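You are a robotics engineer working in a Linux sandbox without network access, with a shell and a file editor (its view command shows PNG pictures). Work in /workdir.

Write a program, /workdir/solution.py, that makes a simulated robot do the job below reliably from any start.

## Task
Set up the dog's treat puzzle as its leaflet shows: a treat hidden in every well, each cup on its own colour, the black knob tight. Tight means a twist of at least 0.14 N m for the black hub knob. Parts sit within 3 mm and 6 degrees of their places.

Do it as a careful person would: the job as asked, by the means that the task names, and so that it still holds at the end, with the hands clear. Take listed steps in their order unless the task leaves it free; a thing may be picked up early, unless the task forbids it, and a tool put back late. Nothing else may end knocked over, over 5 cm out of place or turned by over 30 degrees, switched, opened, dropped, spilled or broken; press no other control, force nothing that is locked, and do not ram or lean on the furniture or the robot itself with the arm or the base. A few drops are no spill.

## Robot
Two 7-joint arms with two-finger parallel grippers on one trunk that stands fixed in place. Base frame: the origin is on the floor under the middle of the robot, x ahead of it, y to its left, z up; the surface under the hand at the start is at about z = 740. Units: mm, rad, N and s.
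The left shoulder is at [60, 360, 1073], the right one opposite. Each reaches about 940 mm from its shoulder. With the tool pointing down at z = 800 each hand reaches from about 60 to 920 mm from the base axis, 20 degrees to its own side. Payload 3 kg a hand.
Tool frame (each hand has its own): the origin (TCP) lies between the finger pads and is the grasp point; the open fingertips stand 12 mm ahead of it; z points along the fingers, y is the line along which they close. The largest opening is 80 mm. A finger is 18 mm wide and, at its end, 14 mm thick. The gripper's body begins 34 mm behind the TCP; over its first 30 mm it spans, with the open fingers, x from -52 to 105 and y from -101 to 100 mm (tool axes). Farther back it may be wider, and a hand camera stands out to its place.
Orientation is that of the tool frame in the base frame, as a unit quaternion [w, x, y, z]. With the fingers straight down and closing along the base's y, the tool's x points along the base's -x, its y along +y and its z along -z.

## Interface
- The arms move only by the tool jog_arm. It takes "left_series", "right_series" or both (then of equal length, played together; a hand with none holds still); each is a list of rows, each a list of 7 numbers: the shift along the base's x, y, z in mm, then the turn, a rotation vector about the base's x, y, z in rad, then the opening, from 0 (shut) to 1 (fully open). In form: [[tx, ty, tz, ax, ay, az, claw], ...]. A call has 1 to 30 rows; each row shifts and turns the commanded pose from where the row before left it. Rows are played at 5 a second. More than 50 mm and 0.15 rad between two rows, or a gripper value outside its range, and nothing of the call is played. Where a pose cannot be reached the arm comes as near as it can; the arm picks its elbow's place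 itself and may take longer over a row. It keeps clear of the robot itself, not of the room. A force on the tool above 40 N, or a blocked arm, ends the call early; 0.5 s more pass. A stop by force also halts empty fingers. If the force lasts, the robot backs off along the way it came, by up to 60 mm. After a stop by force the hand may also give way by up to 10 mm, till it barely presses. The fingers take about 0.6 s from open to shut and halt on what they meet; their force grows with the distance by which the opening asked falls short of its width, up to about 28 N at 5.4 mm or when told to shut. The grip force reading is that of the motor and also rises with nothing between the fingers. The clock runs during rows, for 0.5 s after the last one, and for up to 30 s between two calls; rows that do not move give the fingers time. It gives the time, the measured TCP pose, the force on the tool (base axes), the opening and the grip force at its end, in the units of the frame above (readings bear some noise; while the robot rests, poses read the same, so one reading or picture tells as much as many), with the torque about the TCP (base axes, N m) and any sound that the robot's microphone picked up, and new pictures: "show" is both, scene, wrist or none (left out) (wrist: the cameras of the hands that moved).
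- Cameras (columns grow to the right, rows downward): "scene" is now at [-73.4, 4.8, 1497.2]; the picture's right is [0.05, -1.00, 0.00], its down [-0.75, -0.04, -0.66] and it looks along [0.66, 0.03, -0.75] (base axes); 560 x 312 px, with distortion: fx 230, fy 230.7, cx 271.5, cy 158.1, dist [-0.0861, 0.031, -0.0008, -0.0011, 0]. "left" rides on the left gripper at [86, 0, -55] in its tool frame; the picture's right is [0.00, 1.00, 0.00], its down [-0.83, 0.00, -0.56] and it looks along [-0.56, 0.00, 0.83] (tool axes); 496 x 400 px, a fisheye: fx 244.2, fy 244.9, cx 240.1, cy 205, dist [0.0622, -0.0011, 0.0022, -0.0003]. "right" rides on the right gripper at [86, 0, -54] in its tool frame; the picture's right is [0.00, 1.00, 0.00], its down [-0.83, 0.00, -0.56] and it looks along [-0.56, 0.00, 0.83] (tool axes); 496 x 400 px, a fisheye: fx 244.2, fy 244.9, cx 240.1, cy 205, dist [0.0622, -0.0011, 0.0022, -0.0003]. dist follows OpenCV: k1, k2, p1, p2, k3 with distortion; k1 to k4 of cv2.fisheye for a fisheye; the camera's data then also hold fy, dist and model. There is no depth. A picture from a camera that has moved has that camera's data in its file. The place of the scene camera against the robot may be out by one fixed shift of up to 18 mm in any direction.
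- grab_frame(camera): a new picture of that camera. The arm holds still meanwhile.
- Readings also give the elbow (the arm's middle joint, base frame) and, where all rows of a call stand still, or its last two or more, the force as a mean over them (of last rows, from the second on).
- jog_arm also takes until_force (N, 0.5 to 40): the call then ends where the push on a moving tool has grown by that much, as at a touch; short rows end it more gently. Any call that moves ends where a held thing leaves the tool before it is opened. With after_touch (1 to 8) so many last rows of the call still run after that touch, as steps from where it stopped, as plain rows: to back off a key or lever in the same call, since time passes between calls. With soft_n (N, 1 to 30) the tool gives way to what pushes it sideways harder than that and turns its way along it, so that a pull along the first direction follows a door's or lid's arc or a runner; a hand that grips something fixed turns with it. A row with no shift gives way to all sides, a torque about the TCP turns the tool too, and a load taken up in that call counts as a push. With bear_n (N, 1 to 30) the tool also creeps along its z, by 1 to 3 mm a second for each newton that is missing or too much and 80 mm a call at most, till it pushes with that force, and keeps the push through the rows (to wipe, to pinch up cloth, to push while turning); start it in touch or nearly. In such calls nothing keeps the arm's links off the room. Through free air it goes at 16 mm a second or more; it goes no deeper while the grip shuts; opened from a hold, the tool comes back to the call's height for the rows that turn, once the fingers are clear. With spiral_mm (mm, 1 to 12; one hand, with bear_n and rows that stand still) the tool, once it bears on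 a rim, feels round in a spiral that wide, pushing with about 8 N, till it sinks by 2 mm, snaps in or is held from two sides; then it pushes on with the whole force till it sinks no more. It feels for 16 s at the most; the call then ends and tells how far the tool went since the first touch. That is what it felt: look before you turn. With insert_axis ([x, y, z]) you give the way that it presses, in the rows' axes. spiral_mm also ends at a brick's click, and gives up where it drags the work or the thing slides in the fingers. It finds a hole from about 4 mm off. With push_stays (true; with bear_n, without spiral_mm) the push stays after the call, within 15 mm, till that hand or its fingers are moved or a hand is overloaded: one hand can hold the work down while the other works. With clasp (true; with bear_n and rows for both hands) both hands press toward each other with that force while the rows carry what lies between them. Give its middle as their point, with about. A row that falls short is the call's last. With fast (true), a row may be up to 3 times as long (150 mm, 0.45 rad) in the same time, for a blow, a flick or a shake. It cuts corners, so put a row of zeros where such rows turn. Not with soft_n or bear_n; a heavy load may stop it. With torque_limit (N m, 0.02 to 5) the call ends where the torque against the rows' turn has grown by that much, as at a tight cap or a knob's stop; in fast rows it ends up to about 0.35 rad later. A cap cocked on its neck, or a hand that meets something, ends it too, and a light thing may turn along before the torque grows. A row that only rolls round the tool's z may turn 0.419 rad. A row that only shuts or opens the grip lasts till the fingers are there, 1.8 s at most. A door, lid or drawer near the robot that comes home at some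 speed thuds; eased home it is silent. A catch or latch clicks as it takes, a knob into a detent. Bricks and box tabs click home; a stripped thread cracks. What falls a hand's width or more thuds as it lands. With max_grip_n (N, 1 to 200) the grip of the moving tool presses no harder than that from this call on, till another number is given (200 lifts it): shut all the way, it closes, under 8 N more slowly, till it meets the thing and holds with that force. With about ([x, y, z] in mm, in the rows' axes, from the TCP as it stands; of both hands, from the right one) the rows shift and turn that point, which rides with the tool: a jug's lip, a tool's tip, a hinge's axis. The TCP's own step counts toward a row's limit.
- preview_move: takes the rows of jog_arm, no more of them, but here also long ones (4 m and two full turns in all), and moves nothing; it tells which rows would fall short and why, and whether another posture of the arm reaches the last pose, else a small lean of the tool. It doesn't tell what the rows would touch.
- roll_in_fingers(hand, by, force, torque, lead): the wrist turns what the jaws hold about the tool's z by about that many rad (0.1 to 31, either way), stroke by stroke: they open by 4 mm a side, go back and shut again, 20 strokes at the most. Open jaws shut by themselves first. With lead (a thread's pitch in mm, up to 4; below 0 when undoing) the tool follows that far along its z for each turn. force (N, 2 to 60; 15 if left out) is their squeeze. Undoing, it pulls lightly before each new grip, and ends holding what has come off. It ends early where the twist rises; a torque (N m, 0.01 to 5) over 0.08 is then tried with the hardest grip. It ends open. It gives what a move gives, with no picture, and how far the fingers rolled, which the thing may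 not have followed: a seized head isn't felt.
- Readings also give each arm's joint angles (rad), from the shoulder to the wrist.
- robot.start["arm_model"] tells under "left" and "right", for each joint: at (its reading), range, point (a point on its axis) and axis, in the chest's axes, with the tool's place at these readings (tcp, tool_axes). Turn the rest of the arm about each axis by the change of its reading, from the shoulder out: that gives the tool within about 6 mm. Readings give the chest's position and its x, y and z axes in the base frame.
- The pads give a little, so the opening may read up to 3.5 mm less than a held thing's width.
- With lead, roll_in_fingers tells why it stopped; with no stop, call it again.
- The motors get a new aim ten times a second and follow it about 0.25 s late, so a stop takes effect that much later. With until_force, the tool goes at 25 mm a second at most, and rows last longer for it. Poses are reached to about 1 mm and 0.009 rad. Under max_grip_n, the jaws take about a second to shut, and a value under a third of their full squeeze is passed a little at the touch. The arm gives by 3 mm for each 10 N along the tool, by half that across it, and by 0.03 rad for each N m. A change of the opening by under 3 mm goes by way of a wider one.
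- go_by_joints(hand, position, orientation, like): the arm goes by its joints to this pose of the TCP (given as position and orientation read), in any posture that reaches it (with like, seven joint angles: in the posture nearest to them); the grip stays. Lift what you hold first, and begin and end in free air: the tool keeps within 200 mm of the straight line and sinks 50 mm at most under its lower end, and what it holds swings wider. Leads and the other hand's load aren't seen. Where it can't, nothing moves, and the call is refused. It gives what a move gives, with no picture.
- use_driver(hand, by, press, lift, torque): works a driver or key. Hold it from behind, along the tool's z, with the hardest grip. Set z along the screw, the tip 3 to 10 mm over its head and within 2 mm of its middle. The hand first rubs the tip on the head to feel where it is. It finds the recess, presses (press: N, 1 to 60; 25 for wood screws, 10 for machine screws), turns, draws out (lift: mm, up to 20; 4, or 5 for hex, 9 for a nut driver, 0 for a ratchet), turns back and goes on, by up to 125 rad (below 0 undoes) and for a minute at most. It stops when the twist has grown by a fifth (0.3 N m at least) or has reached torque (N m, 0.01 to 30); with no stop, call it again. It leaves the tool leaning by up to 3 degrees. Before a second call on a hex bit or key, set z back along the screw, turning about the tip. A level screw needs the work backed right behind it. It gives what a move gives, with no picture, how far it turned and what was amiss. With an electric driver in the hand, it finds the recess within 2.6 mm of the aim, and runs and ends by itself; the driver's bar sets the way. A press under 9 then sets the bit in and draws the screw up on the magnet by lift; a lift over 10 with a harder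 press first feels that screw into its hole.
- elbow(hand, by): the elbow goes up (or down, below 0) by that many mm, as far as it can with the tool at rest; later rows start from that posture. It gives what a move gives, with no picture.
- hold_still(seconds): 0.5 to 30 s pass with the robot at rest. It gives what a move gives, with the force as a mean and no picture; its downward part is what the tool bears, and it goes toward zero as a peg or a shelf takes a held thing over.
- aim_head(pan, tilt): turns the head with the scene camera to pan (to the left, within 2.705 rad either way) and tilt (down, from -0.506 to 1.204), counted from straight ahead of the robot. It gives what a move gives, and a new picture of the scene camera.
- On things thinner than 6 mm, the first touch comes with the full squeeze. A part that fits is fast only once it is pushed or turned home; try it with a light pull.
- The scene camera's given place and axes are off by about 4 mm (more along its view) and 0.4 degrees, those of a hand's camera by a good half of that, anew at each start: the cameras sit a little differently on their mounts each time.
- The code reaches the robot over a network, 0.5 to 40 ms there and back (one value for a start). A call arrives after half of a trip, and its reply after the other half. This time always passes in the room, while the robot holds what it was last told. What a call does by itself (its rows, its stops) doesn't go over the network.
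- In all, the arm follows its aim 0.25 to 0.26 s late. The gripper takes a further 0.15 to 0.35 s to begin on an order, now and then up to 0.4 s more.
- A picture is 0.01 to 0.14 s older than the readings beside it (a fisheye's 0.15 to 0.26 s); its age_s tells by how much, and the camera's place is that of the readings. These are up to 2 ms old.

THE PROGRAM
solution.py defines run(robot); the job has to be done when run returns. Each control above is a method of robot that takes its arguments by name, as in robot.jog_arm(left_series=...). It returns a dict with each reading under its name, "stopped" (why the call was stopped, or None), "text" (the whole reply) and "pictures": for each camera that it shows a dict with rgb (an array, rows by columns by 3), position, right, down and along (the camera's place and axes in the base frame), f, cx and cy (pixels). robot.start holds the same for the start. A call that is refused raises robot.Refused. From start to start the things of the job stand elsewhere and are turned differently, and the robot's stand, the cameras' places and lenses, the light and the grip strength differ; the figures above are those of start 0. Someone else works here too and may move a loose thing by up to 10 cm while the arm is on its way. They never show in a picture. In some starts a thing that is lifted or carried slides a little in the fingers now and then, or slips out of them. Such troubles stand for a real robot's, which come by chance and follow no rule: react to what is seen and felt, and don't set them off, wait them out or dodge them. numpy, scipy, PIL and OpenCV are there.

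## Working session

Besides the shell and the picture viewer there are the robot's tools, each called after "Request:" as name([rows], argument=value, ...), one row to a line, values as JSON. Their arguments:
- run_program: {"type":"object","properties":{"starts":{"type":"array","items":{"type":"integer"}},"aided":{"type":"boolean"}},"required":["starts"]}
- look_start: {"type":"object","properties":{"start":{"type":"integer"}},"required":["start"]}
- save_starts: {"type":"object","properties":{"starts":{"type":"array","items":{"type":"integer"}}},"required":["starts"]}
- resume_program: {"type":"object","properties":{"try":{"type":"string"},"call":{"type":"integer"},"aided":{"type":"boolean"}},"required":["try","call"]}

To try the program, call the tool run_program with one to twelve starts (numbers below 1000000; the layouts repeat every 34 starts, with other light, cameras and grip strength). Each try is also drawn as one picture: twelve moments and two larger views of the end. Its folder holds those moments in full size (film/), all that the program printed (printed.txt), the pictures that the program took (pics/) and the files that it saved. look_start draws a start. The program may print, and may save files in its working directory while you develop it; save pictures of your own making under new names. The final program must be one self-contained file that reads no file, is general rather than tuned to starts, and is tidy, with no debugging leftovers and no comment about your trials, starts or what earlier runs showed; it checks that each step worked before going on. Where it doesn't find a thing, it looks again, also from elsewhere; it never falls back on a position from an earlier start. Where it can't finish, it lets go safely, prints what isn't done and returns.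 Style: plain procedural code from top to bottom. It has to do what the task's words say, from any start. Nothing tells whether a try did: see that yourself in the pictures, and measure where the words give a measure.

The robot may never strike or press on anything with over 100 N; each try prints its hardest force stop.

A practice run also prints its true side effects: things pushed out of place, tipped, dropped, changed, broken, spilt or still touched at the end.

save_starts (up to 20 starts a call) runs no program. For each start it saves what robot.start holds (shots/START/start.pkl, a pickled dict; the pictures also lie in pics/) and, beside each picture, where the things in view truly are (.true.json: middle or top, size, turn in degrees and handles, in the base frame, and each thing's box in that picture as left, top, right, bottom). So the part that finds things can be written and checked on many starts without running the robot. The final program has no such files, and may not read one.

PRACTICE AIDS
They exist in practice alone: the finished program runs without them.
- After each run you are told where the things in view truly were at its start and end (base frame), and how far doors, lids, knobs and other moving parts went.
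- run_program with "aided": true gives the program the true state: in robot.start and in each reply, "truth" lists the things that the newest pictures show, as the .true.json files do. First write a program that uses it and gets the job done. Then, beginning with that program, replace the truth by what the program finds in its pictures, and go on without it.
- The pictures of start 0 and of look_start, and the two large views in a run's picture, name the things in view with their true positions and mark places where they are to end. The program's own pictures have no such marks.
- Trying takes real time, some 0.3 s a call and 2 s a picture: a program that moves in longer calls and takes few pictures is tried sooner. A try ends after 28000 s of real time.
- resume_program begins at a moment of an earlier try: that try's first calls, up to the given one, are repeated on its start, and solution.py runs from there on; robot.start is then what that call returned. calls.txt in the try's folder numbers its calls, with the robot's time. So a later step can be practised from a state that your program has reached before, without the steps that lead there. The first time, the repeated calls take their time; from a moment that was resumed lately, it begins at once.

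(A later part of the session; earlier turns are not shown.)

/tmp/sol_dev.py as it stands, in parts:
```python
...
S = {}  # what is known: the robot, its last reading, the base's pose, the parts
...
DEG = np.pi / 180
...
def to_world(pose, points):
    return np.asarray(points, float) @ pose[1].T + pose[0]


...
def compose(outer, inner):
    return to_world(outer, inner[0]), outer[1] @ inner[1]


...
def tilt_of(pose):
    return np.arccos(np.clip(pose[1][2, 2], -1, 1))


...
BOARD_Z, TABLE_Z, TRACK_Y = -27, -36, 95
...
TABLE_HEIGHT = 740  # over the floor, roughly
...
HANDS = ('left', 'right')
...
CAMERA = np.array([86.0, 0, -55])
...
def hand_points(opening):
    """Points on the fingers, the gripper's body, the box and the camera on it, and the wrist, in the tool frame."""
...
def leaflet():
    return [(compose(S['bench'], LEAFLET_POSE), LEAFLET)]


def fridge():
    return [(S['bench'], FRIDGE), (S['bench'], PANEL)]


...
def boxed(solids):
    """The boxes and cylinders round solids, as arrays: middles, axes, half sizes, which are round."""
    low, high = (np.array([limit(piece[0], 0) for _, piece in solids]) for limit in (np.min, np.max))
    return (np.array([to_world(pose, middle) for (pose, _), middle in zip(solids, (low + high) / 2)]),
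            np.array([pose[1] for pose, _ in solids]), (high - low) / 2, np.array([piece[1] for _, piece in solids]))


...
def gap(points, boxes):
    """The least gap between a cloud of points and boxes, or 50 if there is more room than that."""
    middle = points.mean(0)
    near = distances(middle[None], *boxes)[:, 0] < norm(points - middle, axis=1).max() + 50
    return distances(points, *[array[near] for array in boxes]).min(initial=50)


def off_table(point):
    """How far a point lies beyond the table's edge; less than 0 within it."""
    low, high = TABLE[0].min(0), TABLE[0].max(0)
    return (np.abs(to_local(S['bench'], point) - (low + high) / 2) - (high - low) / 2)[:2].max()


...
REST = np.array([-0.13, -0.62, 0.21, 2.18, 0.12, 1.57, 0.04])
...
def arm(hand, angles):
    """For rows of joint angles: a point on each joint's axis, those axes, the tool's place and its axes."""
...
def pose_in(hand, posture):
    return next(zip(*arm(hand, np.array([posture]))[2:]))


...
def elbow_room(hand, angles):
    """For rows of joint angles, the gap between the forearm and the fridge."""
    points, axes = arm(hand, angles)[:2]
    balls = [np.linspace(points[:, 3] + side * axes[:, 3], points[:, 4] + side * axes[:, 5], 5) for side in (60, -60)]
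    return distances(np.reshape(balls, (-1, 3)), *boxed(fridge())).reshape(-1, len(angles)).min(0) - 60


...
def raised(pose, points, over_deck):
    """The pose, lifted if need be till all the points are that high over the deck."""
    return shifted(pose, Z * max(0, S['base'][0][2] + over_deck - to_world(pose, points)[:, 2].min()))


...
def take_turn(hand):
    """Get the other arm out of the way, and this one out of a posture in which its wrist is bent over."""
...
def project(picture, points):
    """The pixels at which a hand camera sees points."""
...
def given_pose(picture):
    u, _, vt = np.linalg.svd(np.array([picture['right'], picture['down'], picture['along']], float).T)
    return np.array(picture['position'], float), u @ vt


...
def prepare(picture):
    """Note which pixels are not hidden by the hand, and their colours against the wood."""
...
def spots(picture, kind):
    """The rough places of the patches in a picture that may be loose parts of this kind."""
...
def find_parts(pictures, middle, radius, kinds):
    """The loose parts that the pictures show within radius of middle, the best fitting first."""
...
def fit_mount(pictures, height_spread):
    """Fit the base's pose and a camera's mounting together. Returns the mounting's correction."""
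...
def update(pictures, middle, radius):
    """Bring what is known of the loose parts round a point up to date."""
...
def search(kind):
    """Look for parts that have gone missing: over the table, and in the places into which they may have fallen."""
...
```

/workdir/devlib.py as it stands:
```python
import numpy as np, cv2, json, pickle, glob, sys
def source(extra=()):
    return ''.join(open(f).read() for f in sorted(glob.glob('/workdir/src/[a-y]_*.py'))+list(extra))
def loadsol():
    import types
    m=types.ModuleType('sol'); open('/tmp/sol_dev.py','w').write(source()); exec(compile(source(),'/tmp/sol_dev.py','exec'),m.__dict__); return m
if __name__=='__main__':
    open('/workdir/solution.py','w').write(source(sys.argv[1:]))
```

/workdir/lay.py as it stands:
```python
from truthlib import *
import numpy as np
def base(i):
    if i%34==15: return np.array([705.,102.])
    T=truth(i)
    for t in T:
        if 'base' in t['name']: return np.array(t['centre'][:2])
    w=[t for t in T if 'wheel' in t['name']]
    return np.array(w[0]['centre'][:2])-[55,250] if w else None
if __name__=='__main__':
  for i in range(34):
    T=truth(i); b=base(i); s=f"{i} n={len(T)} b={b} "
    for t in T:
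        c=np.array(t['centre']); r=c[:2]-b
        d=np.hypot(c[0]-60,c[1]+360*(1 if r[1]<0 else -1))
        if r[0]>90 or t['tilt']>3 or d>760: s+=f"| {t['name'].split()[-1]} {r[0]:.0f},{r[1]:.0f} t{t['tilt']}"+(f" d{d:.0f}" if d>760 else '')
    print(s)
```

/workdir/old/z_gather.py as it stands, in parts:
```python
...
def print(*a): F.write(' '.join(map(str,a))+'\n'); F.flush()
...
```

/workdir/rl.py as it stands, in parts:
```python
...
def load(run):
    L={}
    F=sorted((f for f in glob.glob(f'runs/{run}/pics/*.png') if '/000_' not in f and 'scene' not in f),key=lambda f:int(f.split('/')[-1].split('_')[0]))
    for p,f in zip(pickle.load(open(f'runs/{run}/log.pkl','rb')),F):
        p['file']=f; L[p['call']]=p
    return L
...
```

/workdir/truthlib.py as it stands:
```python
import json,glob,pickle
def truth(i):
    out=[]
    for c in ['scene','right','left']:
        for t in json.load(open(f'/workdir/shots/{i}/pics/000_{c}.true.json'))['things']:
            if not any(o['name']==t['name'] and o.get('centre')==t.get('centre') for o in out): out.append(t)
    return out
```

View /workdir/view/v.png

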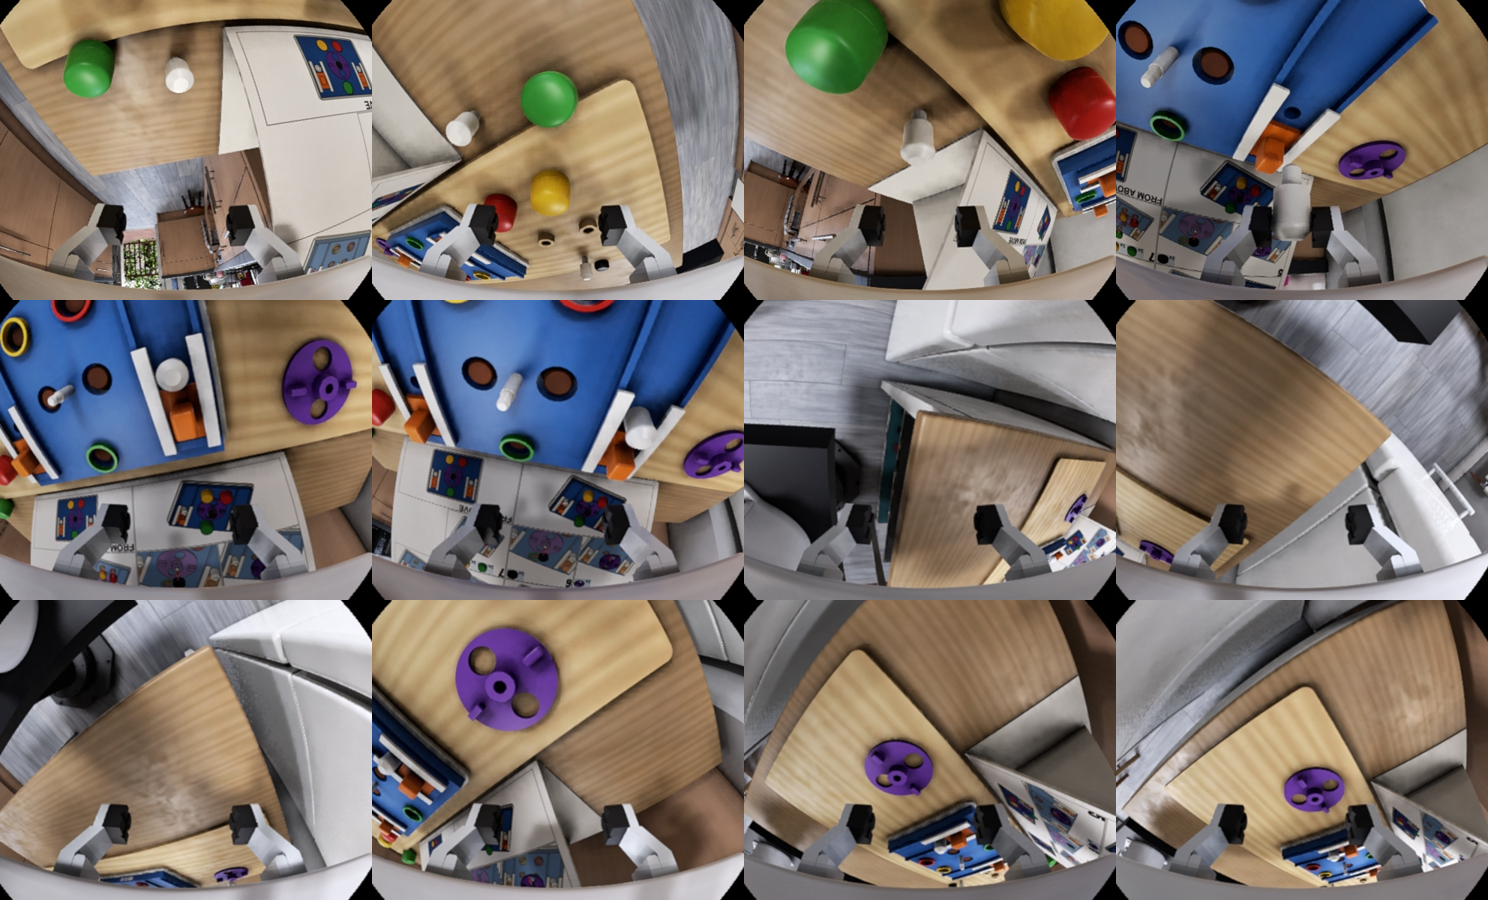

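```bash
cd /workdir; python3 devlib.py src/z_dev.py; tail -3 solution.py | cut -c1-100
```

```text
    try: _run(_Robot(robot))
    except Exception: log(traceback.format_exc()); print(traceback.format_exc()[-600:])
    log('real', time.time() - t0, 'cpu', time.process_time(), 'room', _D.get('room')); pickle.dump(_
```

Request:
run_program(starts=[299], aided=true)

```text
start 299: the program ran to its end; ended at 1284 s after 844 calls; force stops 0; side effects: none; picture: runs/033_start299/film.png
truly, at the start (base frame, mm): liver treat middle [420.0, 142.0, 748.0], turned -63.0 degrees; liver treat middle [493.0, 357.0, 748.0], turned -62.0 degrees; liver treat middle [499.0, -101.0, 748.0], turned -77.0 degrees; liver treat middle [553.0, 62.0, 757.0], turned -56.0 degrees; liver treat middle [497.0, 82.0, 748.0], turned 131.0 degrees; liver treat middle [518.0, 2.0, 757.0], turned 41.0 degrees; liver treat middle [498.0, 142.0, 751.0], turned -89.0 degrees; red hiding cup middle [770.0, -103.0, 766.0], turned -90.0 degrees; yellow hiding cup middle [770.0, -178.0, 766.0], turned -90.0 degrees; green hiding cup middle [857.0, -230.0, 762.0], turned 147.0 degrees; orange sliding cover middle [515.0, 200.0, 764.0], turned 86.0 degrees; white locking peg middle [569.0, -133.0, 771.0], turned 6.0 degrees; orange sliding cover middle [635.0, 397.0, 764.0], turned -90.0 degrees; white locking peg middle [877.0, -155.0, 762.0], turned -75.0 degrees; purple spinner wheel middle [760.0, 352.0, 759.0], turned -90.0 degrees; black hub knob middle [523.0, -151.0, 757.0], turned 157.0 degrees
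truly, at the end (base frame, mm): red hiding cup middle [634.0, 135.0, 793.0], turned -30.0 degrees; yellow hiding cup middle [634.0, 67.0, 793.0], turned -90.0 degrees; green hiding cup middle [780.0, 102.0, 793.0], turned 165.0 degrees; orange sliding cover middle [754.0, 197.0, 791.0], turned 90.0 degrees; white locking peg middle [716.0, 196.0, 782.0], turned 81.0 degrees; orange sliding cover middle [754.0, 7.0, 791.0], turned -90.0 degrees; white locking peg middle [716.0, 7.0, 782.0], turned -105.0 degrees; purple spinner wheel middle [703.0, 102.0, 786.0], turned -90.0 degrees; black hub knob middle [704.0, 102.0, 806.0], turned -167.0 degrees
The puzzle is set up.
```

```bash
cd /workdir; cat > solution.py <<'EOF'
def run(robot):
    print(robot.start['text'])
    print({k: v for k, v in robot.start.items() if k in ('stopped',)})
    robot.grab_frame(camera='scene')
EOF
cat rl.py; python3 - <<'EOF'
import json
print(json.load(open('/workdir/runs/032_start299/pics/607_left.json')))
EOF
```

```text
from t5 import *
from PIL import Image
def load(run):
    L={}
    F=sorted((f for f in glob.glob(f'runs/{run}/pics/*.png') if '/000_' not in f and 'scene' not in f),key=lambda f:int(f.split('/')[-1].split('_')[0]))
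    for p,f in zip(pickle.load(open(f'runs/{run}/log.pkl','rb')),F):
        p['file']=f; L[p['call']]=p
    return L
def pic(p):
    q=dict(p); q['rgb']=np.array(Image.open(p['file']).convert('RGB')); s.S.update(base=p['base'],bench=p['bench'],wood=dict(p['wood']),parts=[dict(x) for x in p['parts']],held={p['hand']:p['held']})
    return s.prepare(q)
def before(L,call,n): return [pic(L[c]) for c in sorted(c for c in L if c<=call)[-n:]]
def show(p,marks,pose,size=300,z=2):
    c=s.project(p,pose[0]); A=np.array([[z,0,size/2-c[0]*z],[0,z,size/2-c[1]*z]],float)
    im=cv2.warpAffine(p['rgb'],A,(size,size),flags=cv2.INTER_CUBIC)
    for k,sh,sg in marks:
        _,px,nn=s.outline(p,pose,sh,p.get('hidden'))
        if not len(px): continue
        o,w=s.edges(p,k,px,nn*sg,2)
        for q,a,b in zip(px,o,w): cv2.circle(im,tuple(int(v) for v in (q*z+A[:,2]).round()),1,(0,255,0) if b>.6 and abs(a)<1.2 else (255,0,255) if b>.6 else (0,200,255),-1)
    return im
{'position': [188.2, 564.3, 903.4], 'right': [0.9279, 0.1976, 0.3163], 'down': [0.0499, -0.9063, 0.4197], 'along': [0.3695, -0.3736, -0.8508], 'f': 244.2, 'cx': 240.1, 'cy': 205.0, 'fy': 244.9, 'dist': [0.0622, -0.0011, 0.0022, -0.0003], 'model': 'fisheye', 'age_s': 0.239}
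```

Request:
resume_program(try="032_start299", call=560, aided=true)

```text
start 299: the program ran to its end; ended at 775 s after 1 calls; force stops 0; side effects: none; picture: runs/034_start299/film.png
truly, at the start (base frame, mm): liver treat middle [420.0, 142.0, 748.0], turned -63.0 degrees; liver treat middle [493.0, 357.0, 748.0], turned -62.0 degrees; liver treat middle [499.0, -101.0, 748.0], turned -77.0 degrees; liver treat middle [553.0, 62.0, 757.0], turned -56.0 degrees; liver treat middle [497.0, 82.0, 748.0], turned 131.0 degrees; liver treat middle [518.0, 2.0, 757.0], turned 41.0 degrees; liver treat middle [498.0, 142.0, 751.0], turned -89.0 degrees; red hiding cup middle [770.0, -103.0, 766.0], turned -90.0 degrees; yellow hiding cup middle [770.0, -178.0, 766.0], turned -90.0 degrees; green hiding cup middle [857.0, -230.0, 762.0], turned 147.0 degrees; orange sliding cover middle [515.0, 200.0, 764.0], turned 86.0 degrees; white locking peg middle [569.0, -133.0, 771.0], turned 6.0 degrees; orange sliding cover middle [635.0, 397.0, 764.0], turned -90.0 degrees; white locking peg middle [877.0, -155.0, 762.0], turned -75.0 degrees; purple spinner wheel middle [760.0, 352.0, 759.0], turned -90.0 degrees; black hub knob middle [523.0, -151.0, 757.0], turned 157.0 degrees
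truly, at the end (base frame, mm): liver treat middle [432.0, 218.0, 748.0], turned -64.0 degrees; liver treat middle [635.0, 136.0, 767.0], turned -122.0 degrees; liver treat middle [778.0, 102.0, 767.0], turned 41.0 degrees; liver treat middle [754.0, 197.0, 767.0], turned -40.0 degrees; liver treat middle [704.0, 131.0, 767.0], turned 72.0 degrees; liver treat middle [756.0, 6.0, 767.0], turned 57.0 degrees; liver treat middle [705.0, 73.0, 767.0], turned 141.0 degrees; red hiding cup middle [770.0, -103.0, 766.0], turned -90.0 degrees; yellow hiding cup middle [770.0, -178.0, 766.0], turned -90.0 degrees; green hiding cup middle [857.0, -230.0, 762.0], turned 147.0 degrees; orange sliding cover middle [756.0, 197.0, 791.0], turned 90.0 degrees; white locking peg middle [569.0, -133.0, 771.0], turned 6.0 degrees; orange sliding cover middle [756.0, 7.0, 791.0], turned -90.0 degrees; white locking peg middle [718.0, 197.0, 782.0], turned -89.0 degrees; purple spinner wheel middle [760.0, 352.0, 759.0], turned -90.0 degrees; black hub knob middle [523.0, -151.0, 757.0], turned 157.0 degrees
time: 775.4
left_position: [225.0, 492.6, 841.6]
left_orientation: [0.048, 0.612, 0.772, 0.165]
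left_ft_force: [-0.6, 0.4, 0.3]
left_mean force: [0.12, 0.21, -0.03]
left_wrist_torque: [-0.02, 0.01, -0.02]
left_grip_width: 60.5
left_finger_force: 0.1
left_joint angles: [-0.426, -0.223, -0.496, 3.018, -2.855, 0.009, 0.586]
left_elbow: [45.7, 394.0, 1399.4]
right_position: [415.8, -297.2, 1252.9]
right_orientation: [0.002, 0.0, 1.0, 0.0]
right_ft_force: [0.1, -0.2, -0.5]
right_mean force: [0.1, -0.19, 0.17]
right_wrist_torque: [-0.01, 0.01, -0.01]
right_grip_width: 34.1
right_finger_force: 0.0
right_joint angles: [0.44, -0.62, -0.183, 2.182, -0.108, 1.567, 0.29]
right_elbow: [-42.2, -424.4, 1376.5]
left joints allow a turn about the tool's z of: [4.189, -1.571]
chest position: [-0.1, 0.1, 1073.0]
chest axes: [[1.0, 0.0, 0.0], [0.0, 1.0, 0.0], [0.0, 0.0, 1.0]]
head pan, tilt: [0.127, 0.834]
{'stopped': None}
```

```bash
cd /workdir; export OMP_NUM_THREADS=1; python3 devlib.py >/dev/null; cat > t44.py <<'EOF'
import pickle, numpy as np, devlib, time, glob, types
m=devlib.loadsol(); globals().update({k:v for k,v in m.__dict__.items() if not k.startswith('__')})
np.set_printoptions(precision=2,suppress=True,linewidth=200)
st=pickle.load(open(sorted(glob.glob('shots/*/start.pkl'))[0],'rb'))
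b=(np.array([705.,102,776]),np.eye(3))
S.update(base=b,bench=b,parts=[],working='left',held=dict.fromkeys(HANDS),robot=types.SimpleNamespace(start=st),reading=dict(st),opening=dict.fromkeys(HANDS,60))
q=np.array([-0.426, -0.223, -0.496, 3.018, -2.855, 0.009, 0.586])
print(st['arm_model']['left']['range'])
pts=hand_points(60)
for a in np.linspace(q,REST,15):
    p=pose_in('left',a); r=raised(p,pts,100); P=arm('left',np.array([a]))[0][0]
    print(a,p[0],p[1][:,2],'raise',(r[0]-p[0])[2].round(),'fridge',round(gap(to_world(r,pts),boxed(fridge()))),'ymax',to_world(r,pts)[:,1].max().round(),'elbow',elbow_room('left',np.array([a])).round(), 'wrist',P[4])
EOF
python3 t44.py
```

```text
[[-2.86234, 2.86234], [-1.72788, 1.72788], [-2.86234, 2.86234], [0.10472, 3.03687], [-2.86234, 2.86234], [-0.57596, 3.12414], [-3.64774, 2.07694]]
[-0.43 -0.22 -0.5   3.02 -2.85  0.01  0.59] [224.49 492.38 841.09] [ 0.27  0.2  -0.94] raise 61.0 fridge 50 ymax 584.0 elbow [37.] wrist [ 194.74  531.83 1060.54]
[-0.4  -0.25 -0.45  2.96 -2.64  0.12  0.55] [282.38 528.76 864.76] [ 0.36  0.34 -0.87] raise 43.0 fridge 16 ymax 605.0 elbow [24.] wrist [ 218.64  537.58 1080.3 ]
[-0.38 -0.28 -0.4   2.9  -2.43  0.23  0.51] [333.66 562.26 898.15] [ 0.4   0.48 -0.78] raise 15.0 fridge -14 ymax 622.0 elbow [15.] wrist [ 242.45  539.59 1102.51]
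[-0.36 -0.31 -0.34  2.84 -2.22  0.34  0.47] [376.38 590.71 938.55] [ 0.41  0.6  -0.69] raise 0.0 fridge -28 ymax 635.0 elbow [10.] wrist [ 265.57  537.72 1126.99]
[-0.34 -0.34 -0.29  2.78 -2.    0.46  0.43] [409.58 612.35 982.59] [ 0.38  0.69 -0.61] raise 0.0 fridge -37 ymax 644.0 elbow [8.] wrist [ 287.42  531.95 1153.5 ]
[-0.32 -0.36 -0.24  2.72 -1.79  0.57  0.39] [ 433.35  625.87 1026.79] [ 0.33  0.76 -0.56] raise 0.0 fridge -52 ymax 659.0 elbow [11.] wrist [ 307.43  522.31 1181.77]
[-0.3  -0.39 -0.19  2.66 -1.58  0.68  0.35] [ 448.7   630.3  1068.08] [ 0.26  0.8  -0.54] raise 0.0 fridge -58 ymax 665.0 elbow [18.] wrist [ 325.04  508.91 1211.5 ]
[-0.28 -0.42 -0.14  2.6  -1.37  0.79  0.31] [ 457.34  624.93 1104.24] [ 0.19  0.81 -0.56] raise 0.0 fridge -54 ymax 661.0 elbow [28.] wrist [ 339.74  491.94 1242.36]
[-0.26 -0.45 -0.09  2.54 -1.16  0.9   0.27] [ 461.2   609.2  1134.22] [ 0.13  0.78 -0.61] raise 0.0 fridge -40 ymax 647.0 elbow [42.] wrist [ 351.04  471.65 1274.01]
[-0.24 -0.48 -0.04  2.48 -0.94  1.01  0.24] [ 461.95  582.66 1158.21] [ 0.08  0.72 -0.69] raise 0.0 fridge -21 ymax 628.0 elbow [58.] wrist [ 358.53  448.35 1306.07]
[-0.21 -0.51  0.01  2.42 -0.73  1.12  0.2 ] [ 460.56  545.1  1177.53] [ 0.05  0.63 -0.78] raise 0.0 fridge 4 ymax 603.0 elbow [78.] wrist [ 361.84  422.42 1338.15]
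[-0.19 -0.53  0.06  2.36 -0.52  1.24  0.16] [ 456.97  496.67 1194.25] [ 0.04  0.5  -0.86] raise 0.0 fridge 39 ymax 568.0 elbow [101.] wrist [ 360.68  394.3  1369.88]
[-0.17 -0.56  0.11  2.3  -0.31  1.35  0.12] [ 449.99  438.13 1210.82] [ 0.04  0.35 -0.94] raise 0.0 fridge 50 ymax 522.0 elbow [126.] wrist [ 354.81  364.46 1400.85]
[-0.15 -0.59  0.16  2.24 -0.09  1.46  0.08] [ 437.45  371.1  1229.53] [ 0.03  0.18 -0.98] raise 0.0 fridge 50 ymax 466.0 elbow [155.] wrist [ 344.1   333.39 1430.68]
[-0.13 -0.62  0.21  2.18  0.12  1.57  0.04] [ 416.64  298.18 1252.08] [ 0.  0. -1.] raise 0.0 fridge 50 ymax 399.0 elbow [180.] wrist [ 328.48  301.65 1458.99]
```

```bash
cd /workdir; export OMP_NUM_THREADS=1; cat > src/z_exp.py <<'EOF'
# ---- experiment
def _exp(robot):
    b = (np.array([705., 102, 776]), np.eye(3))
    S.update(robot=robot, reading=robot.start, working='left', parts=[], surveys=0, wood={}, tight=False, base=b, bench=b,
             deck=TABLE_HEIGHT - TABLE_Z, opening=dict.fromkeys(HANDS, 60), held=dict.fromkeys(HANDS),
             mount=dict.fromkeys(HANDS, (np.zeros(3), np.eye(3))))
    if 'arm_model' not in robot.start: robot.start['arm_model'] = _MODEL
    take_turn('left')
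    print(open('log.txt').read()[:3000])
_run = _exp
EOF
python3 - <<'EOF'
import pickle,glob
st=pickle.load(open(sorted(glob.glob('/workdir/shots/*/start.pkl'))[0],'rb'))
import json
open('/workdir/src/z_exp.py','a').write('_MODEL = '+json.dumps(st['arm_model'])+'\n')
EOF
python3 devlib.py src/z_dev.py src/z_exp.py
cat > t45.py <<'EOF'
import pickle, numpy as np, devlib, time, glob, types, json, sys
from PIL import Image
m=devlib.loadsol(); globals().update({k:v for k,v in m.__dict__.items() if not k.startswith('__')})
np.set_printoptions(precision=1,suppress=True,linewidth=200)
run=sys.argv[1]; b=(np.array([float(a) for a in sys.argv[2:4]]+[776]),np.eye(3))
S.update(base=b,bench=b,parts=[],wood={},held=dict.fromkeys(HANDS),mount=dict.fromkeys(HANDS,(np.zeros(3),np.eye(3))))
M=np.array([[0,1,0],[-0.829,0,-0.559],[-0.559,0,0.829]]).T
def load(f):
    p=json.load(open(f[:-3]+'json')); p['rgb']=np.array(Image.open(f).convert('RGB')); p['hand']=f.split('_')[-1][:-4]
    p['pose']=given_pose(p); R=p['pose'][1]@M.T; p['tool']=(p['pose'][0]-R@CAMERA,R); p['opening']=60; p['file']=f
    return prepare(p)
F=sorted((f for f in glob.glob(f'runs/{run}/pics/*.png') if '/000_' not in f and 'scene' not in f),key=lambda f:int(f.split('/')[-1].split('_')[0]))
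P=[load(f) for f in F[:22]]; T=[]
for k in (0,11):
    mt=fit_mount(P[k:k+6]+P[k+8:k+10],0.3)
    for p in P[k:k+11]: p['pose']=compose(p['pose'],mt)
    T+=P[k+6:k+11]
for q in find_parts(T,b[0],np.inf,['peg']): print(q['kind'],q['pose'][0],tilt_of(q['pose'])/DEG,q['score'],q['sure'],off_table(q['pose'][0]))
for p in T: print(p['file'][-13:],p['pose'][0],[(x,project(p,x)) for x in spots(p,'peg')])
EOF
python3 - <<'EOF'
import re
s=open('/workdir/devlib.py').read(); print(s)
EOF
```

```text
import numpy as np, cv2, json, pickle, glob, sys
def source(extra=()):
    return ''.join(open(f).read() for f in sorted(glob.glob('/workdir/src/[a-y]_*.py'))+list(extra))
def loadsol():
    import types
    m=types.ModuleType('sol'); open('/tmp/sol_dev.py','w').write(source()); exec(compile(source(),'/tmp/sol_dev.py','exec'),m.__dict__); return m
if __name__=='__main__':
    open('/workdir/solution.py','w').write(source(sys.argv[1:]))
```

Request:
resume_program(try="032_start299", call=560, aided=true)

```text
start 299: the program crashed; ended at 775 s after 0 calls; force stops 0; side effects: none; picture: runs/035_start299/film.png
truly, at the start (base frame, mm): liver treat middle [420.0, 142.0, 748.0], turned -63.0 degrees; liver treat middle [493.0, 357.0, 748.0], turned -62.0 degrees; liver treat middle [499.0, -101.0, 748.0], turned -77.0 degrees; liver treat middle [553.0, 62.0, 757.0], turned -56.0 degrees; liver treat middle [497.0, 82.0, 748.0], turned 131.0 degrees; liver treat middle [518.0, 2.0, 757.0], turned 41.0 degrees; liver treat middle [498.0, 142.0, 751.0], turned -89.0 degrees; red hiding cup middle [770.0, -103.0, 766.0], turned -90.0 degrees; yellow hiding cup middle [770.0, -178.0, 766.0], turned -90.0 degrees; green hiding cup middle [857.0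, -230.0, 762.0], turned 147.0 degrees; orange sliding cover middle [515.0, 200.0, 764.0], turned 86.0 degrees; white locking peg middle [569.0, -133.0, 771.0], turned 6.0 degrees; orange sliding cover middle [635.0, 397.0, 764.0], turned -90.0 degrees; white locking peg middle [877.0, -155.0, 762.0], turned -75.0 degrees; purple spinner wheel middle [760.0, 352.0, 759.0], turned -90.0 degrees; black hub knob middle [523.0, -151.0, 757.0], turned 157.0 degrees
truly, at the end (base frame, mm): liver treat middle [432.0, 218.0, 748.0], turned -64.0 degrees; liver treat middle [635.0, 136.0, 767.0], turned -122.0 degrees; liver treat middle [778.0, 102.0, 767.0], turned 41.0 degrees; liver treat middle [704.0, 131.0, 767.0], turned 72.0 degrees; liver treat middle [705.0, 73.0, 767.0], turned 141.0 degrees; red hiding cup middle [770.0, -103.0, 766.0], turned -90.0 degrees; yellow hiding cup middle [770.0, -178.0, 766.0], turned -90.0 degrees; green hiding cup middle [857.0, -230.0, 762.0], turned 147.0 degrees; orange sliding cover middle [756.0, 197.0, 791.0], turned 90.0 degrees; white locking peg middle [569.0, -133.0, 771.0], turned 6.0 degrees; orange sliding cover middle [756.0, 7.0, 791.0], turned -90.0 degrees; white locking peg middle [718.0, 197.0, 782.0], turned -89.0 degrees; purple spinner wheel middle [760.0, 352.0, 759.0], turned -90.0 degrees; black hub knob middle [523.0, -151.0, 757.0], turned 157.0 degrees
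dule>
          ~~~~~~~~~~~~~~^^^^^^^^^^^^^^^
  File "<frozen runpy>", line 294, in run_path
  File "<frozen runpy>", line 98, in _run_module_code
  File "<frozen runpy>", line 88, in _run_code
  File "solution.py", line 1974, in <module>
    _MODEL = {"left": {"at": [0.04294, -0.14294, -0.02548, 2.28167, -0.00436, 1.00269, 0.01972], "range": [[-2.86234, 2.86234], [-1.72788, 1.72788], [-2.86234, 2.86234], [0.10472, 3.03687], [-2.86234, 2.86234], [-0.57596, 3.12414], [-3.64774, 2.07694]], "point": [[60.0, 360.0, 0.0], [60.0, 360.0, 0.0], [15.0, 361.9, 312.8], [96.7, 360.5, 324.5], [464.7, 353.6, 187.5], [464.7, 353.6, 187.5], [552.7, 351.8, 80.5]], "axis": [[0.0, 0.0, -1.0], [0.0429, 0.9991, 0.0], [0.1424, -0.0061, -0.9898], [0.0176, 0.9998, -0.0036], [-0.8428, 0.0168, 0.5379], [0.0199, 0.9998, 0.0], [-0.0001, 0.0, 1.0]], "slides": [false, false, false, false, false, false, false], "tcp": [552.7, 351.8, -19.5], "tool_axes": [[-1.0, 0.0002, -0.0001], [0.0002, 1.0, 0.0], [0.0001, 0.0, -1.0]]}, "right": {"at": [0.318, 0.00192, 0.07173, 2.15339, -0.00017, 0.98646, 0.39008], "range": [[-2.86234, 2.86234], [-1.72788, 1.72788], [-2.86234, 2.86234], [0.10472, 3.03687], [-2.86234, 2.86234], [-0.57596, 3.12414], [-3.64774, 2.07694]], "point": [[60.0, -360.0, 0.0], [60.0, -360.0, 0.0], [60.6, -359.8, 316.0], [136.9, -328.5, 315.8], [475.2, -189.5, 172.8], [475.2, -189.5, 172.8], [556.6, -156.0, 65.8]], "axis": [[0.0, 0.0, 1.0], [-0.3127, 0.9499, 0.0], [0.0019, 0.0006, 1.0], [-0.3799, 0.925, 0.0001], [0.7714, 0.3169, -0.5518], [-0.38, 0.925, 0.0], [-0.0001, -0.0001, -1.0]], "slides": [false, false, false, false, false, false, false], "tcp": [556.6, -156.1, -34.2], "tool_axes": [[-1.0, 0.0002, 0.0001], [0.0002, 1.0, -0.0001], [-0.0001, -0.0001, -1.0]]}}
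                                                                                                                                                                                                                                                                                                                                                                                                                                                                                                                                                                                                                             ^^^^^
NameError: name 'false' is not defined. Did you mean: 'False'?
```

```bash
cd /workdir; export OMP_NUM_THREADS=1; sed -i 's/false/False/g' src/z_exp.py; python3 devlib.py src/z_dev.py src/z_exp.py; python3 t45.py 032_start299 705 102 2>&1 | cut -c1-420
```

```text
peg [ 877.9 -154.2  762.2] 1.7663006536443448e-05 1.7785198517177838 True -136.97238939964845
peg [ 570.3 -132.9  771.2] 6.2155659652833185e-06 1.7395898288514267 True -194.93558231597552
peg [249.6 497.7 762.2] 8.537736462515939e-07 1.6670187001897516 False -0.21173150421753917
peg [314.1 533.5 762.2] 1.03514553342977e-05 1.4555613363125943 False 1.4304033856022897
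026_right.png [ 908.6 -222.6  983.1] [(array([ 875.9, -152.6,  762.2]), array([156.3,  84.3])), (array([735.4, -41.9, 771.2]), array([ 69.8, 204. ]))]
030_right.png [ 832.6 -355.3  941. ] [(array([690.7, -51.8, 771.2]), array([213.1, 329.2]))]
034_right.png [ 653.5  -92.1 1028.4] [(array([692.6, -30.1, 771.2]), array([301.5,  95.9])), (array([ 860.9, -186.1,  762.2]), array([174.3, 219.9])), (array([ 886.7, -155.7,  762.2]), array([197.3, 234.2]))]
037_right.png [ 480.5  -91.7 1029.2] [(array([ 574.2, -133. ,  771.2]), array([202.3, 144.9])), (array([615.8,  18.2, 798.2]), array([335.4, 189.8])), (array([ 875.1, -173.9,  762.2]), array([196.3, 298.6]))]
041_right.png [ 312.2  -96.8 1030. ] [(array([ 577.5, -132.2,  771.2]), array([217.2, 253.2]))]
/071_left.png [908.7 432.4 982.4] [(array([781.2, 201.5, 771.2]), array([417.5, 207.7])), (array([ 545.9, -176.1,  771.2]), array([478.2, 298.5])), (array([526.1, 433.7, 771.2]), array([219.6, 320.9])), (array([511. , 339.3, 771.2]), array([272.7, 327. ])), (array([322.1, 526.8, 762.2]), array([178.3, 355.1])), (array([237.5, 485.2, 762.2]), array([197.4, 368.1]))]
/074_left.png [803.6 545.7 942.6] []
/078_left.png [ 647.   303.8 1029.9] [(array([ 884.8, -161.5,  762.2]), array([  5.5, 226.6]))]
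/085_left.png [ 477.4  303.4 1029.9] [(array([608.8, 159.8, 771.2]), array([127.2, 174.5])), (array([ 892.9, -169.4,  762.2]), array([ 41.8, 284.8]))]
/088_left.png [ 310.9  304.7 1030. ] [(array([ 579. , -147.1,  771.2]), array([ 13.9, 244.9])), (array([590.3, 110.5, 771.2]), array([123.1, 258.1])), (array([592.8, 232. , 771.2]), array([194.7, 261.9])), (array([ 899.3, -171.8,  762.2]), array([ 72.6, 325.6]))]
```

Request:
resume_program(try="032_start299", call=560, aided=true)

```text
start 299: the program ran to its end; ended at 786 s after 8 calls; force stops 4, the hardest at 46 N; side effects: none; picture: runs/036_start299/film.png
truly, at the start (base frame, mm): liver treat middle [420.0, 142.0, 748.0], turned -63.0 degrees; liver treat middle [493.0, 357.0, 748.0], turned -62.0 degrees; liver treat middle [499.0, -101.0, 748.0], turned -77.0 degrees; liver treat middle [553.0, 62.0, 757.0], turned -56.0 degrees; liver treat middle [497.0, 82.0, 748.0], turned 131.0 degrees; liver treat middle [518.0, 2.0, 757.0], turned 41.0 degrees; liver treat middle [498.0, 142.0, 751.0], turned -89.0 degrees; red hiding cup middle [770.0, -103.0, 766.0], turned -90.0 degrees; yellow hiding cup middle [770.0, -178.0, 766.0], turned -90.0 degrees; green hiding cup middle [857.0, -230.0, 762.0], turned 147.0 degrees; orange sliding cover middle [515.0, 200.0, 764.0], turned 86.0 degrees; white locking peg middle [569.0, -133.0, 771.0], turned 6.0 degrees; orange sliding cover middle [635.0, 397.0, 764.0], turned -90.0 degrees; white locking peg middle [877.0, -155.0, 762.0], turned -75.0 degrees; purple spinner wheel middle [760.0, 352.0, 759.0], turned -90.0 degrees; black hub knob middle [523.0, -151.0, 757.0], turned 157.0 degrees
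truly, at the end (base frame, mm): liver treat middle [432.0, 218.0, 748.0], turned -64.0 degrees; liver treat middle [635.0, 136.0, 767.0], turned -122.0 degrees; liver treat middle [778.0, 102.0, 767.0], turned 41.0 degrees; liver treat middle [704.0, 131.0, 767.0], turned 72.0 degrees; liver treat middle [705.0, 73.0, 767.0], turned 141.0 degrees; red hiding cup middle [770.0, -103.0, 766.0], turned -90.0 degrees; yellow hiding cup middle [770.0, -178.0, 766.0], turned -90.0 degrees; green hiding cup middle [857.0, -230.0, 762.0], turned 147.0 degrees; orange sliding cover middle [756.0, 197.0, 791.0], turned 90.0 degrees; white locking peg middle [569.0, -133.0, 771.0], turned 6.0 degrees; orange sliding cover middle [756.0, 7.0, 791.0], turned -90.0 degrees; white locking peg middle [718.0, 197.0, 782.0], turned -89.0 degrees; purple spinner wheel middle [760.0, 352.0, 759.0], turned -90.0 degrees; black hub knob middle [523.0, -151.0, 757.0], turned 157.0 degrees
truly, parts that move: fridge door turns from 0 (shut) to 112 (open) degrees: 0 at the start, 0 to 0 on the way, 0 at the end
 0.31428571428571433, 0.34785714285714286], 'position': [411.24186240514763, 608.119762061526, 1029.7366256292369], 'orientation': [0.0737238788815657, 0.34112188102015134, 0.820142102264601, 0.45339561540108747]} [-330.9  480.5  204.8] F [-0.9, -1.8, 0.5] T [0.19, -0.05, 0.22] w 60.5 | STOP stops so far: 1, the hardest at 40 N / stopped (left hand): the force on the tool passed its limit at 40 N (the readings are from after the stop); the commanded pose is now the measured one
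 779.9 #4  > go_by_joints {'hand': 'left', 'like': [-0.5414285714285714, -0.4862857142857143, 0.030000000000000013, 2.661714285714286, -1.5182857142857142, 0.5654285714285716, 0.28628571428571425], 'position': [451.0041429112803, 623.1008601924157, 1112.9280943890835], 'orientation': [0.0849417343645427, 0.18189112667476384, 0.8455514167996196, 0.49471539429078243]} [-297.6  493.4  246.3] F [-0.5, 0.7, 0.4] T [-0.07, 0.02, -0.01] w 50.2 | STOP stops so far: 2, the hardest at 46 N / stopped (left hand): the force on the tool passed its limit at 46 N (the readings are from after the stop); the commanded pose is now the measured one
 781.0 #5  > go_by_joints {'hand': 'left', 'like': [-0.43857142857142856, -0.5197142857142857, 0.075, 2.5412857142857144, -1.1087142857142855, 0.8165714285714287, 0.2247142857142857], 'position': [463.8550764719468, 602.0249686620384, 1171.2921371937844], 'orientation': [0.08868890608030078, 0.04228243695176827, 0.8841476194772631, 0.45675974038479783]} [-284.1  493.3  264.9] F [-4.2, -5.0, -1.9] T [0.08, -0.05, 0.06] w 49.2 | STOP stops so far: 3, the hardest at 46 N / stopped (left hand): the force on the tool passed its limit at 43 N (the readings are from after the stop); the commanded pose is now the measured one
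 782.2 #6  > go_by_joints {'hand': 'left', 'like': [-0.33571428571428574, -0.5531428571428572, 0.11999999999999998, 2.420857142857143, -0.6991428571428568, 1.0677142857142858, 0.16314285714285715], 'position': [463.37642196881444, 540.2162384812987, 1202.0612911738567], 'orientation': [0.07869671086683921, -0.048011115254858544, 0.9332177841985076, 0.3472842175601322]} [-263.3  493.7  311.3] F [-6.5, -7.0, -1.4] T [0.08, -0.09, 0.19] w 39.9 | STOP stops so far: 4, the hardest at 46 N / stopped (left hand): the force on the tool passed its limit at 44 N (the readings are from after the stop); the commanded pose is now the measured one
 785.8 #8 unwind -> left ([-287.9  196.2  475.9] l0 y-0.1) [-0.112, -0.62, 0.197, 2.183, 0.112, 1.564, 0.049]
```

```bash
cd /workdir; export OMP_NUM_THREADS=1; cat > t46.py <<'EOF'
import pickle, numpy as np, devlib, time, glob, types, re
from lay import base
m=devlib.loadsol(); globals().update({k:v for k,v in m.__dict__.items() if not k.startswith('__')})
np.set_printoptions(precision=2,suppress=True,linewidth=200)
st=pickle.load(open(sorted(glob.glob('shots/*/start.pkl'))[0],'rb'))
S.update(parts=[],working='left',held=dict.fromkeys(HANDS),robot=types.SimpleNamespace(start=st),reading=dict(st),opening=dict.fromkeys(HANDS,60))
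pts=hand_points(60); n=0
for f in sorted(glob.glob('runs/*/log.txt')):
    i=int(f.split('start')[1].split('/')[0])%34; b=(np.r_[base(i),776.],np.eye(3)); S.update(base=b,bench=b)
    for l in open(f):
        k=re.search(r'unwind (left|right) .*\[([^\[\]]*)\]\s*$',l)
        if not k: continue
        q=np.array(eval(k[2])); h=k[1]
        if len(q)!=7 or not (abs(q[4])>1.5 or q[5]<0.1): continue
        ser=np.linspace(q,REST,22); P=[raised(p,pts,100) for p in zip(*arm(h,ser)[2:])]
        print(f[5:18],h,q,(P[0][0]-b[0]).round(),'fridge',round(min(gap(to_world(p,pts),boxed(fridge())) for p in P)),'leaflet',round(min(gap(to_world(p,pts),boxed(leaflet())) for p in P)),'elbow',elbow_room(h,ser).min().round())
EOF
python3 t46.py | cut -c1-150 | tail -50
```

```text
028_start275/ left [ 0.85  0.64 -0.14  2.38  0.66 -0.41 -0.33] [-216.   46.  122.] fridge 50 leaflet 50 elbow 133.0
028_start275/ right [ 0.45  0.58  0.14  2.25 -0.24  0.07  0.01] [-229.  -71.  114.] fridge 50 leaflet 50 elbow 572.0
028_start275/ right [ 0.33  0.74  0.17  1.72  1.5  -0.1   0.02] [ -16. -177.  139.] fridge 50 leaflet 50 elbow 578.0
028_start278/ left [ 0.14  0.67  0.14  1.98  0.   -0.21  1.03] [ -7. 164. 139.] fridge 50 leaflet 50 elbow 63.0
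028_start278/ right [ 0.61  0.7  -0.31  1.89 -0.83 -0.2  -0.23] [-49. -56. 139.] fridge 50 leaflet 50 elbow 609.0
028_start278/ right [ 1.04  0.76 -0.51  2.05 -0.59 -0.38 -2.29] [-164.   51.  115.] fridge 50 leaflet 50 elbow 529.0
028_start280/ left [ 0.93  0.62 -0.14  2.5   0.81 -0.53 -0.19] [-212.   71.  121.] fridge 50 leaflet 50 elbow 130.0
028_start280/ right [ 0.54  0.69  0.13  1.8  -2.24  0.06 -0.97] [-165.   46.  115.] fridge 50 leaflet 50 elbow 466.0
028_start281/ left [ 1.23  0.73 -0.47  2.27  0.56 -0.17  0.34] [-213. -109.  115.] fridge 50 leaflet 50 elbow 230.0
028_start281/ left [ 0.15  0.4  -0.01  2.52  0.64  0.   -0.32] [-212.  197.  117.] fridge 50 leaflet 50 elbow 205.0
028_start281/ left [ 0.15  0.71  0.21  1.97  0.2  -0.23  1.23] [-18. -14. 139.] fridge 50 leaflet 50 elbow 214.0
028_start282/ left [ 0.64  0.43  0.13  2.42 -2.02  0.67 -0.4 ] [-218.  -96.  115.] fridge 50 leaflet 50 elbow 218.0
028_start282/ left [ 0.29  0.35  0.42  2.46  1.97  0.18 -2.59] [-244.  -72.  115.] fridge 50 leaflet 50 elbow 224.0
028_start282/ left [ 1.59  0.69 -0.89  2.52  2.59  0.25 -1.7 ] [-217.   73.  115.] fridge 50 leaflet 50 elbow 199.0
028_start282/ right [ 0.45  0.69  0.31  1.93  0.15  0.06 -0.56] [-73. -37. 115.] fridge 50 leaflet 50 elbow 557.0
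028_start282/ left [ 0.47  0.41 -0.31  2.19  2.49  0.17 -0.86] [-38. 168. 139.] fridge 50 leaflet 50 elbow 194.0
028_start283/ right [ 0.52  0.41 -0.41  2.46 -1.62 -0.09  0.8 ] [-215. -239.  125.] fridge 50 leaflet 50 elbow 681.0
028_start287/ left [ 0.16  0.2   0.07  2.85 -0.18  0.1  -0.76] [-310.  163.  112.] fridge 50 leaflet 50 elbow 160.0
029_start101/ right [ 0.78  0.71 -0.15  1.96 -0.02 -0.22 -1.41] [-70. 116. 139.] fridge 50 leaflet 50 elbow 400.0
029_start101/ right [-0.09  0.98  0.1   1.43  0.01  0.04  1.43] [ 181. -327.  139.] fridge 50 leaflet 50 elbow 639.0
029_start101/ right [ 0.09  0.98 -0.07  1.39  0.65  0.09  0.94] [ 180. -325.  139.] fridge 50 leaflet 50 elbow 639.0
029_start101/ right [ 0.1   0.99 -0.08  1.39  0.64  0.08  0.98] [ 180. -322.  139.] fridge 50 leaflet 50 elbow 639.0
029_start101/ right [ 0.09  0.98 -0.06  1.4   0.65  0.07  0.94] [ 178. -323.  139.] fridge 50 leaflet 50 elbow 639.0
029_start33/l right [ 0.83  0.73 -0.33  1.89 -0.78 -0.21 -0.64] [-73. 118. 139.] fridge 50 leaflet 50 elbow 467.0
029_start33/l right [0.   0.98 0.02 1.42 0.3  0.05 1.22] [ 181. -324.  139.] fridge 50 leaflet 50 elbow 639.0
029_start33/l right [ 0.1   0.98 -0.07  1.39  0.66  0.08  0.95] [ 180. -324.  139.] fridge 50 leaflet 50 elbow 639.0
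029_start33/l right [ 0.1   0.98 -0.08  1.4   0.65  0.08  0.96] [ 179. -324.  139.] fridge 50 leaflet 50 elbow 639.0
029_start67/l right [ 0.84  0.73 -0.34  1.89 -0.78 -0.23 -0.64] [-74. 118. 139.] fridge 50 leaflet 50 elbow 468.0
030_start101/ right [ 0.79  0.71 -0.15  1.98  0.   -0.23 -1.42] [-74. 116. 139.] fridge 50 leaflet 50 elbow 400.0
030_start101/ right [-0.09  0.98  0.1   1.42  0.    0.04  1.44] [ 183. -324.  139.] fridge 50 leaflet 50 elbow 639.0
030_start101/ right [ 0.08  0.98 -0.05  1.4   0.65  0.08  0.94] [ 179. -323.  139.] fridge 50 leaflet 50 elbow 639.0
030_start101/ right [ 0.09  0.98 -0.07  1.39  0.63  0.08  0.97] [ 180. -323.  139.] fridge 50 leaflet 50 elbow 639.0
030_start135/ right [ 0.83  0.73 -0.34  1.88 -0.82 -0.21 -0.6 ] [-72. 117. 139.] fridge 50 leaflet 50 elbow 471.0
030_start135/ right [-0.11  0.98  0.11  1.44 -0.08  0.03  1.51] [ 179. -324.  139.] fridge 50 leaflet 50 elbow 639.0
030_start135/ right [ 0.1   0.98 -0.07  1.39  0.67  0.08  0.95] [ 179. -324.  139.] fridge 50 leaflet 50 elbow 639.0
030_start135/ right [ 0.09  0.98 -0.07  1.4   0.65  0.08  0.96] [ 179. -325.  139.] fridge 50 leaflet 50 elbow 639.0
030_start135/ right [ 0.53  0.55 -0.14  2.17  0.01 -0.27 -0.68] [-26. -61. 133.] fridge 50 leaflet 50 elbow 522.0
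030_start169/ right [ 0.82  0.73 -0.32  1.89 -0.76 -0.21 -0.66] [-72. 118. 139.] fridge 50 leaflet 50 elbow 466.0
030_start33/l right [ 0.84  0.74 -0.34  1.88 -0.79 -0.22 -0.62] [-72. 118. 139.] fridge 50 leaflet 50 elbow 468.0
030_start33/l right [0.01 0.97 0.02 1.43 0.37 0.04 1.16] [ 179. -324.  139.] fridge 50 leaflet 50 elbow 639.0
030_start33/l right [ 0.09  0.98 -0.06  1.4   0.64  0.07  0.97] [ 179. -323.  139.] fridge 50 leaflet 50 elbow 639.0
031_start101/ right [ 0.78  0.71 -0.15  1.96 -0.04 -0.22 -1.38] [-72. 118. 139.] fridge 50 leaflet 50 elbow 402.0
031_start101/ right [ 0.63  0.56 -0.32  2.17 -0.34 -0.29 -0.32] [-30. -62. 133.] fridge 50 leaflet 50 elbow 560.0
031_start135/ right [ 0.84  0.74 -0.35  1.87 -0.84 -0.22 -0.57] [-72. 117. 139.] fridge 50 leaflet 50 elbow 472.0
031_start135/ right [-0.12  0.59  0.21  2.35 -0.13 -0.23 -0.2 ] [ -80. -234.  115.] fridge 50 leaflet 50 elbow 639.0
031_start33/l right [ 0.84  0.74 -0.34  1.89 -0.77 -0.23 -0.64] [-73. 118. 140.] fridge 50 leaflet 50 elbow 469.0
031_start67/l right [ 0.82  0.73 -0.32  1.89 -0.77 -0.22 -0.66] [-73. 117. 139.] fridge 50 leaflet 50 elbow 468.0
033_start299/ left [ 0.93  0.58 -0.24  2.58  0.53 -0.45  0.24] [-214.   40.  115.] fridge 50 leaflet 50 elbow 174.0
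033_start299/ left [ 0.05  0.55  0.02  2.32 -0.26 -0.43  1.67] [-35. 172. 139.] fridge 50 leaflet 50 elbow 135.0
036_start299/ left [-0.43 -0.22 -0.5   3.02 -2.85  0.01  0.59] [-481.  390.  126.] fridge -58 leaflet 50 elbow 8.0
```

```bash
cd /workdir; export OMP_NUM_THREADS=1; python3 t46.py > /tmp/t46.txt; wc -l /tmp/t46.txt; awk '{ if ($(NF-4)<35 || $(NF-2)<45 || $NF<25) print }' /tmp/t46.txt | cut -c1-150 | tail -40
```

```text
156 /tmp/t46.txt
027_start260/ left [ 0.38  0.69  0.1   2.12 -0.02 -0.45 -0.07] [  7.  98. 133.] fridge 50 leaflet 50 elbow 11.0
036_start299/ left [-0.43 -0.22 -0.5   3.02 -2.85  0.01  0.59] [-481.  390.  126.] fridge -58 leaflet 50 elbow 8.0
```

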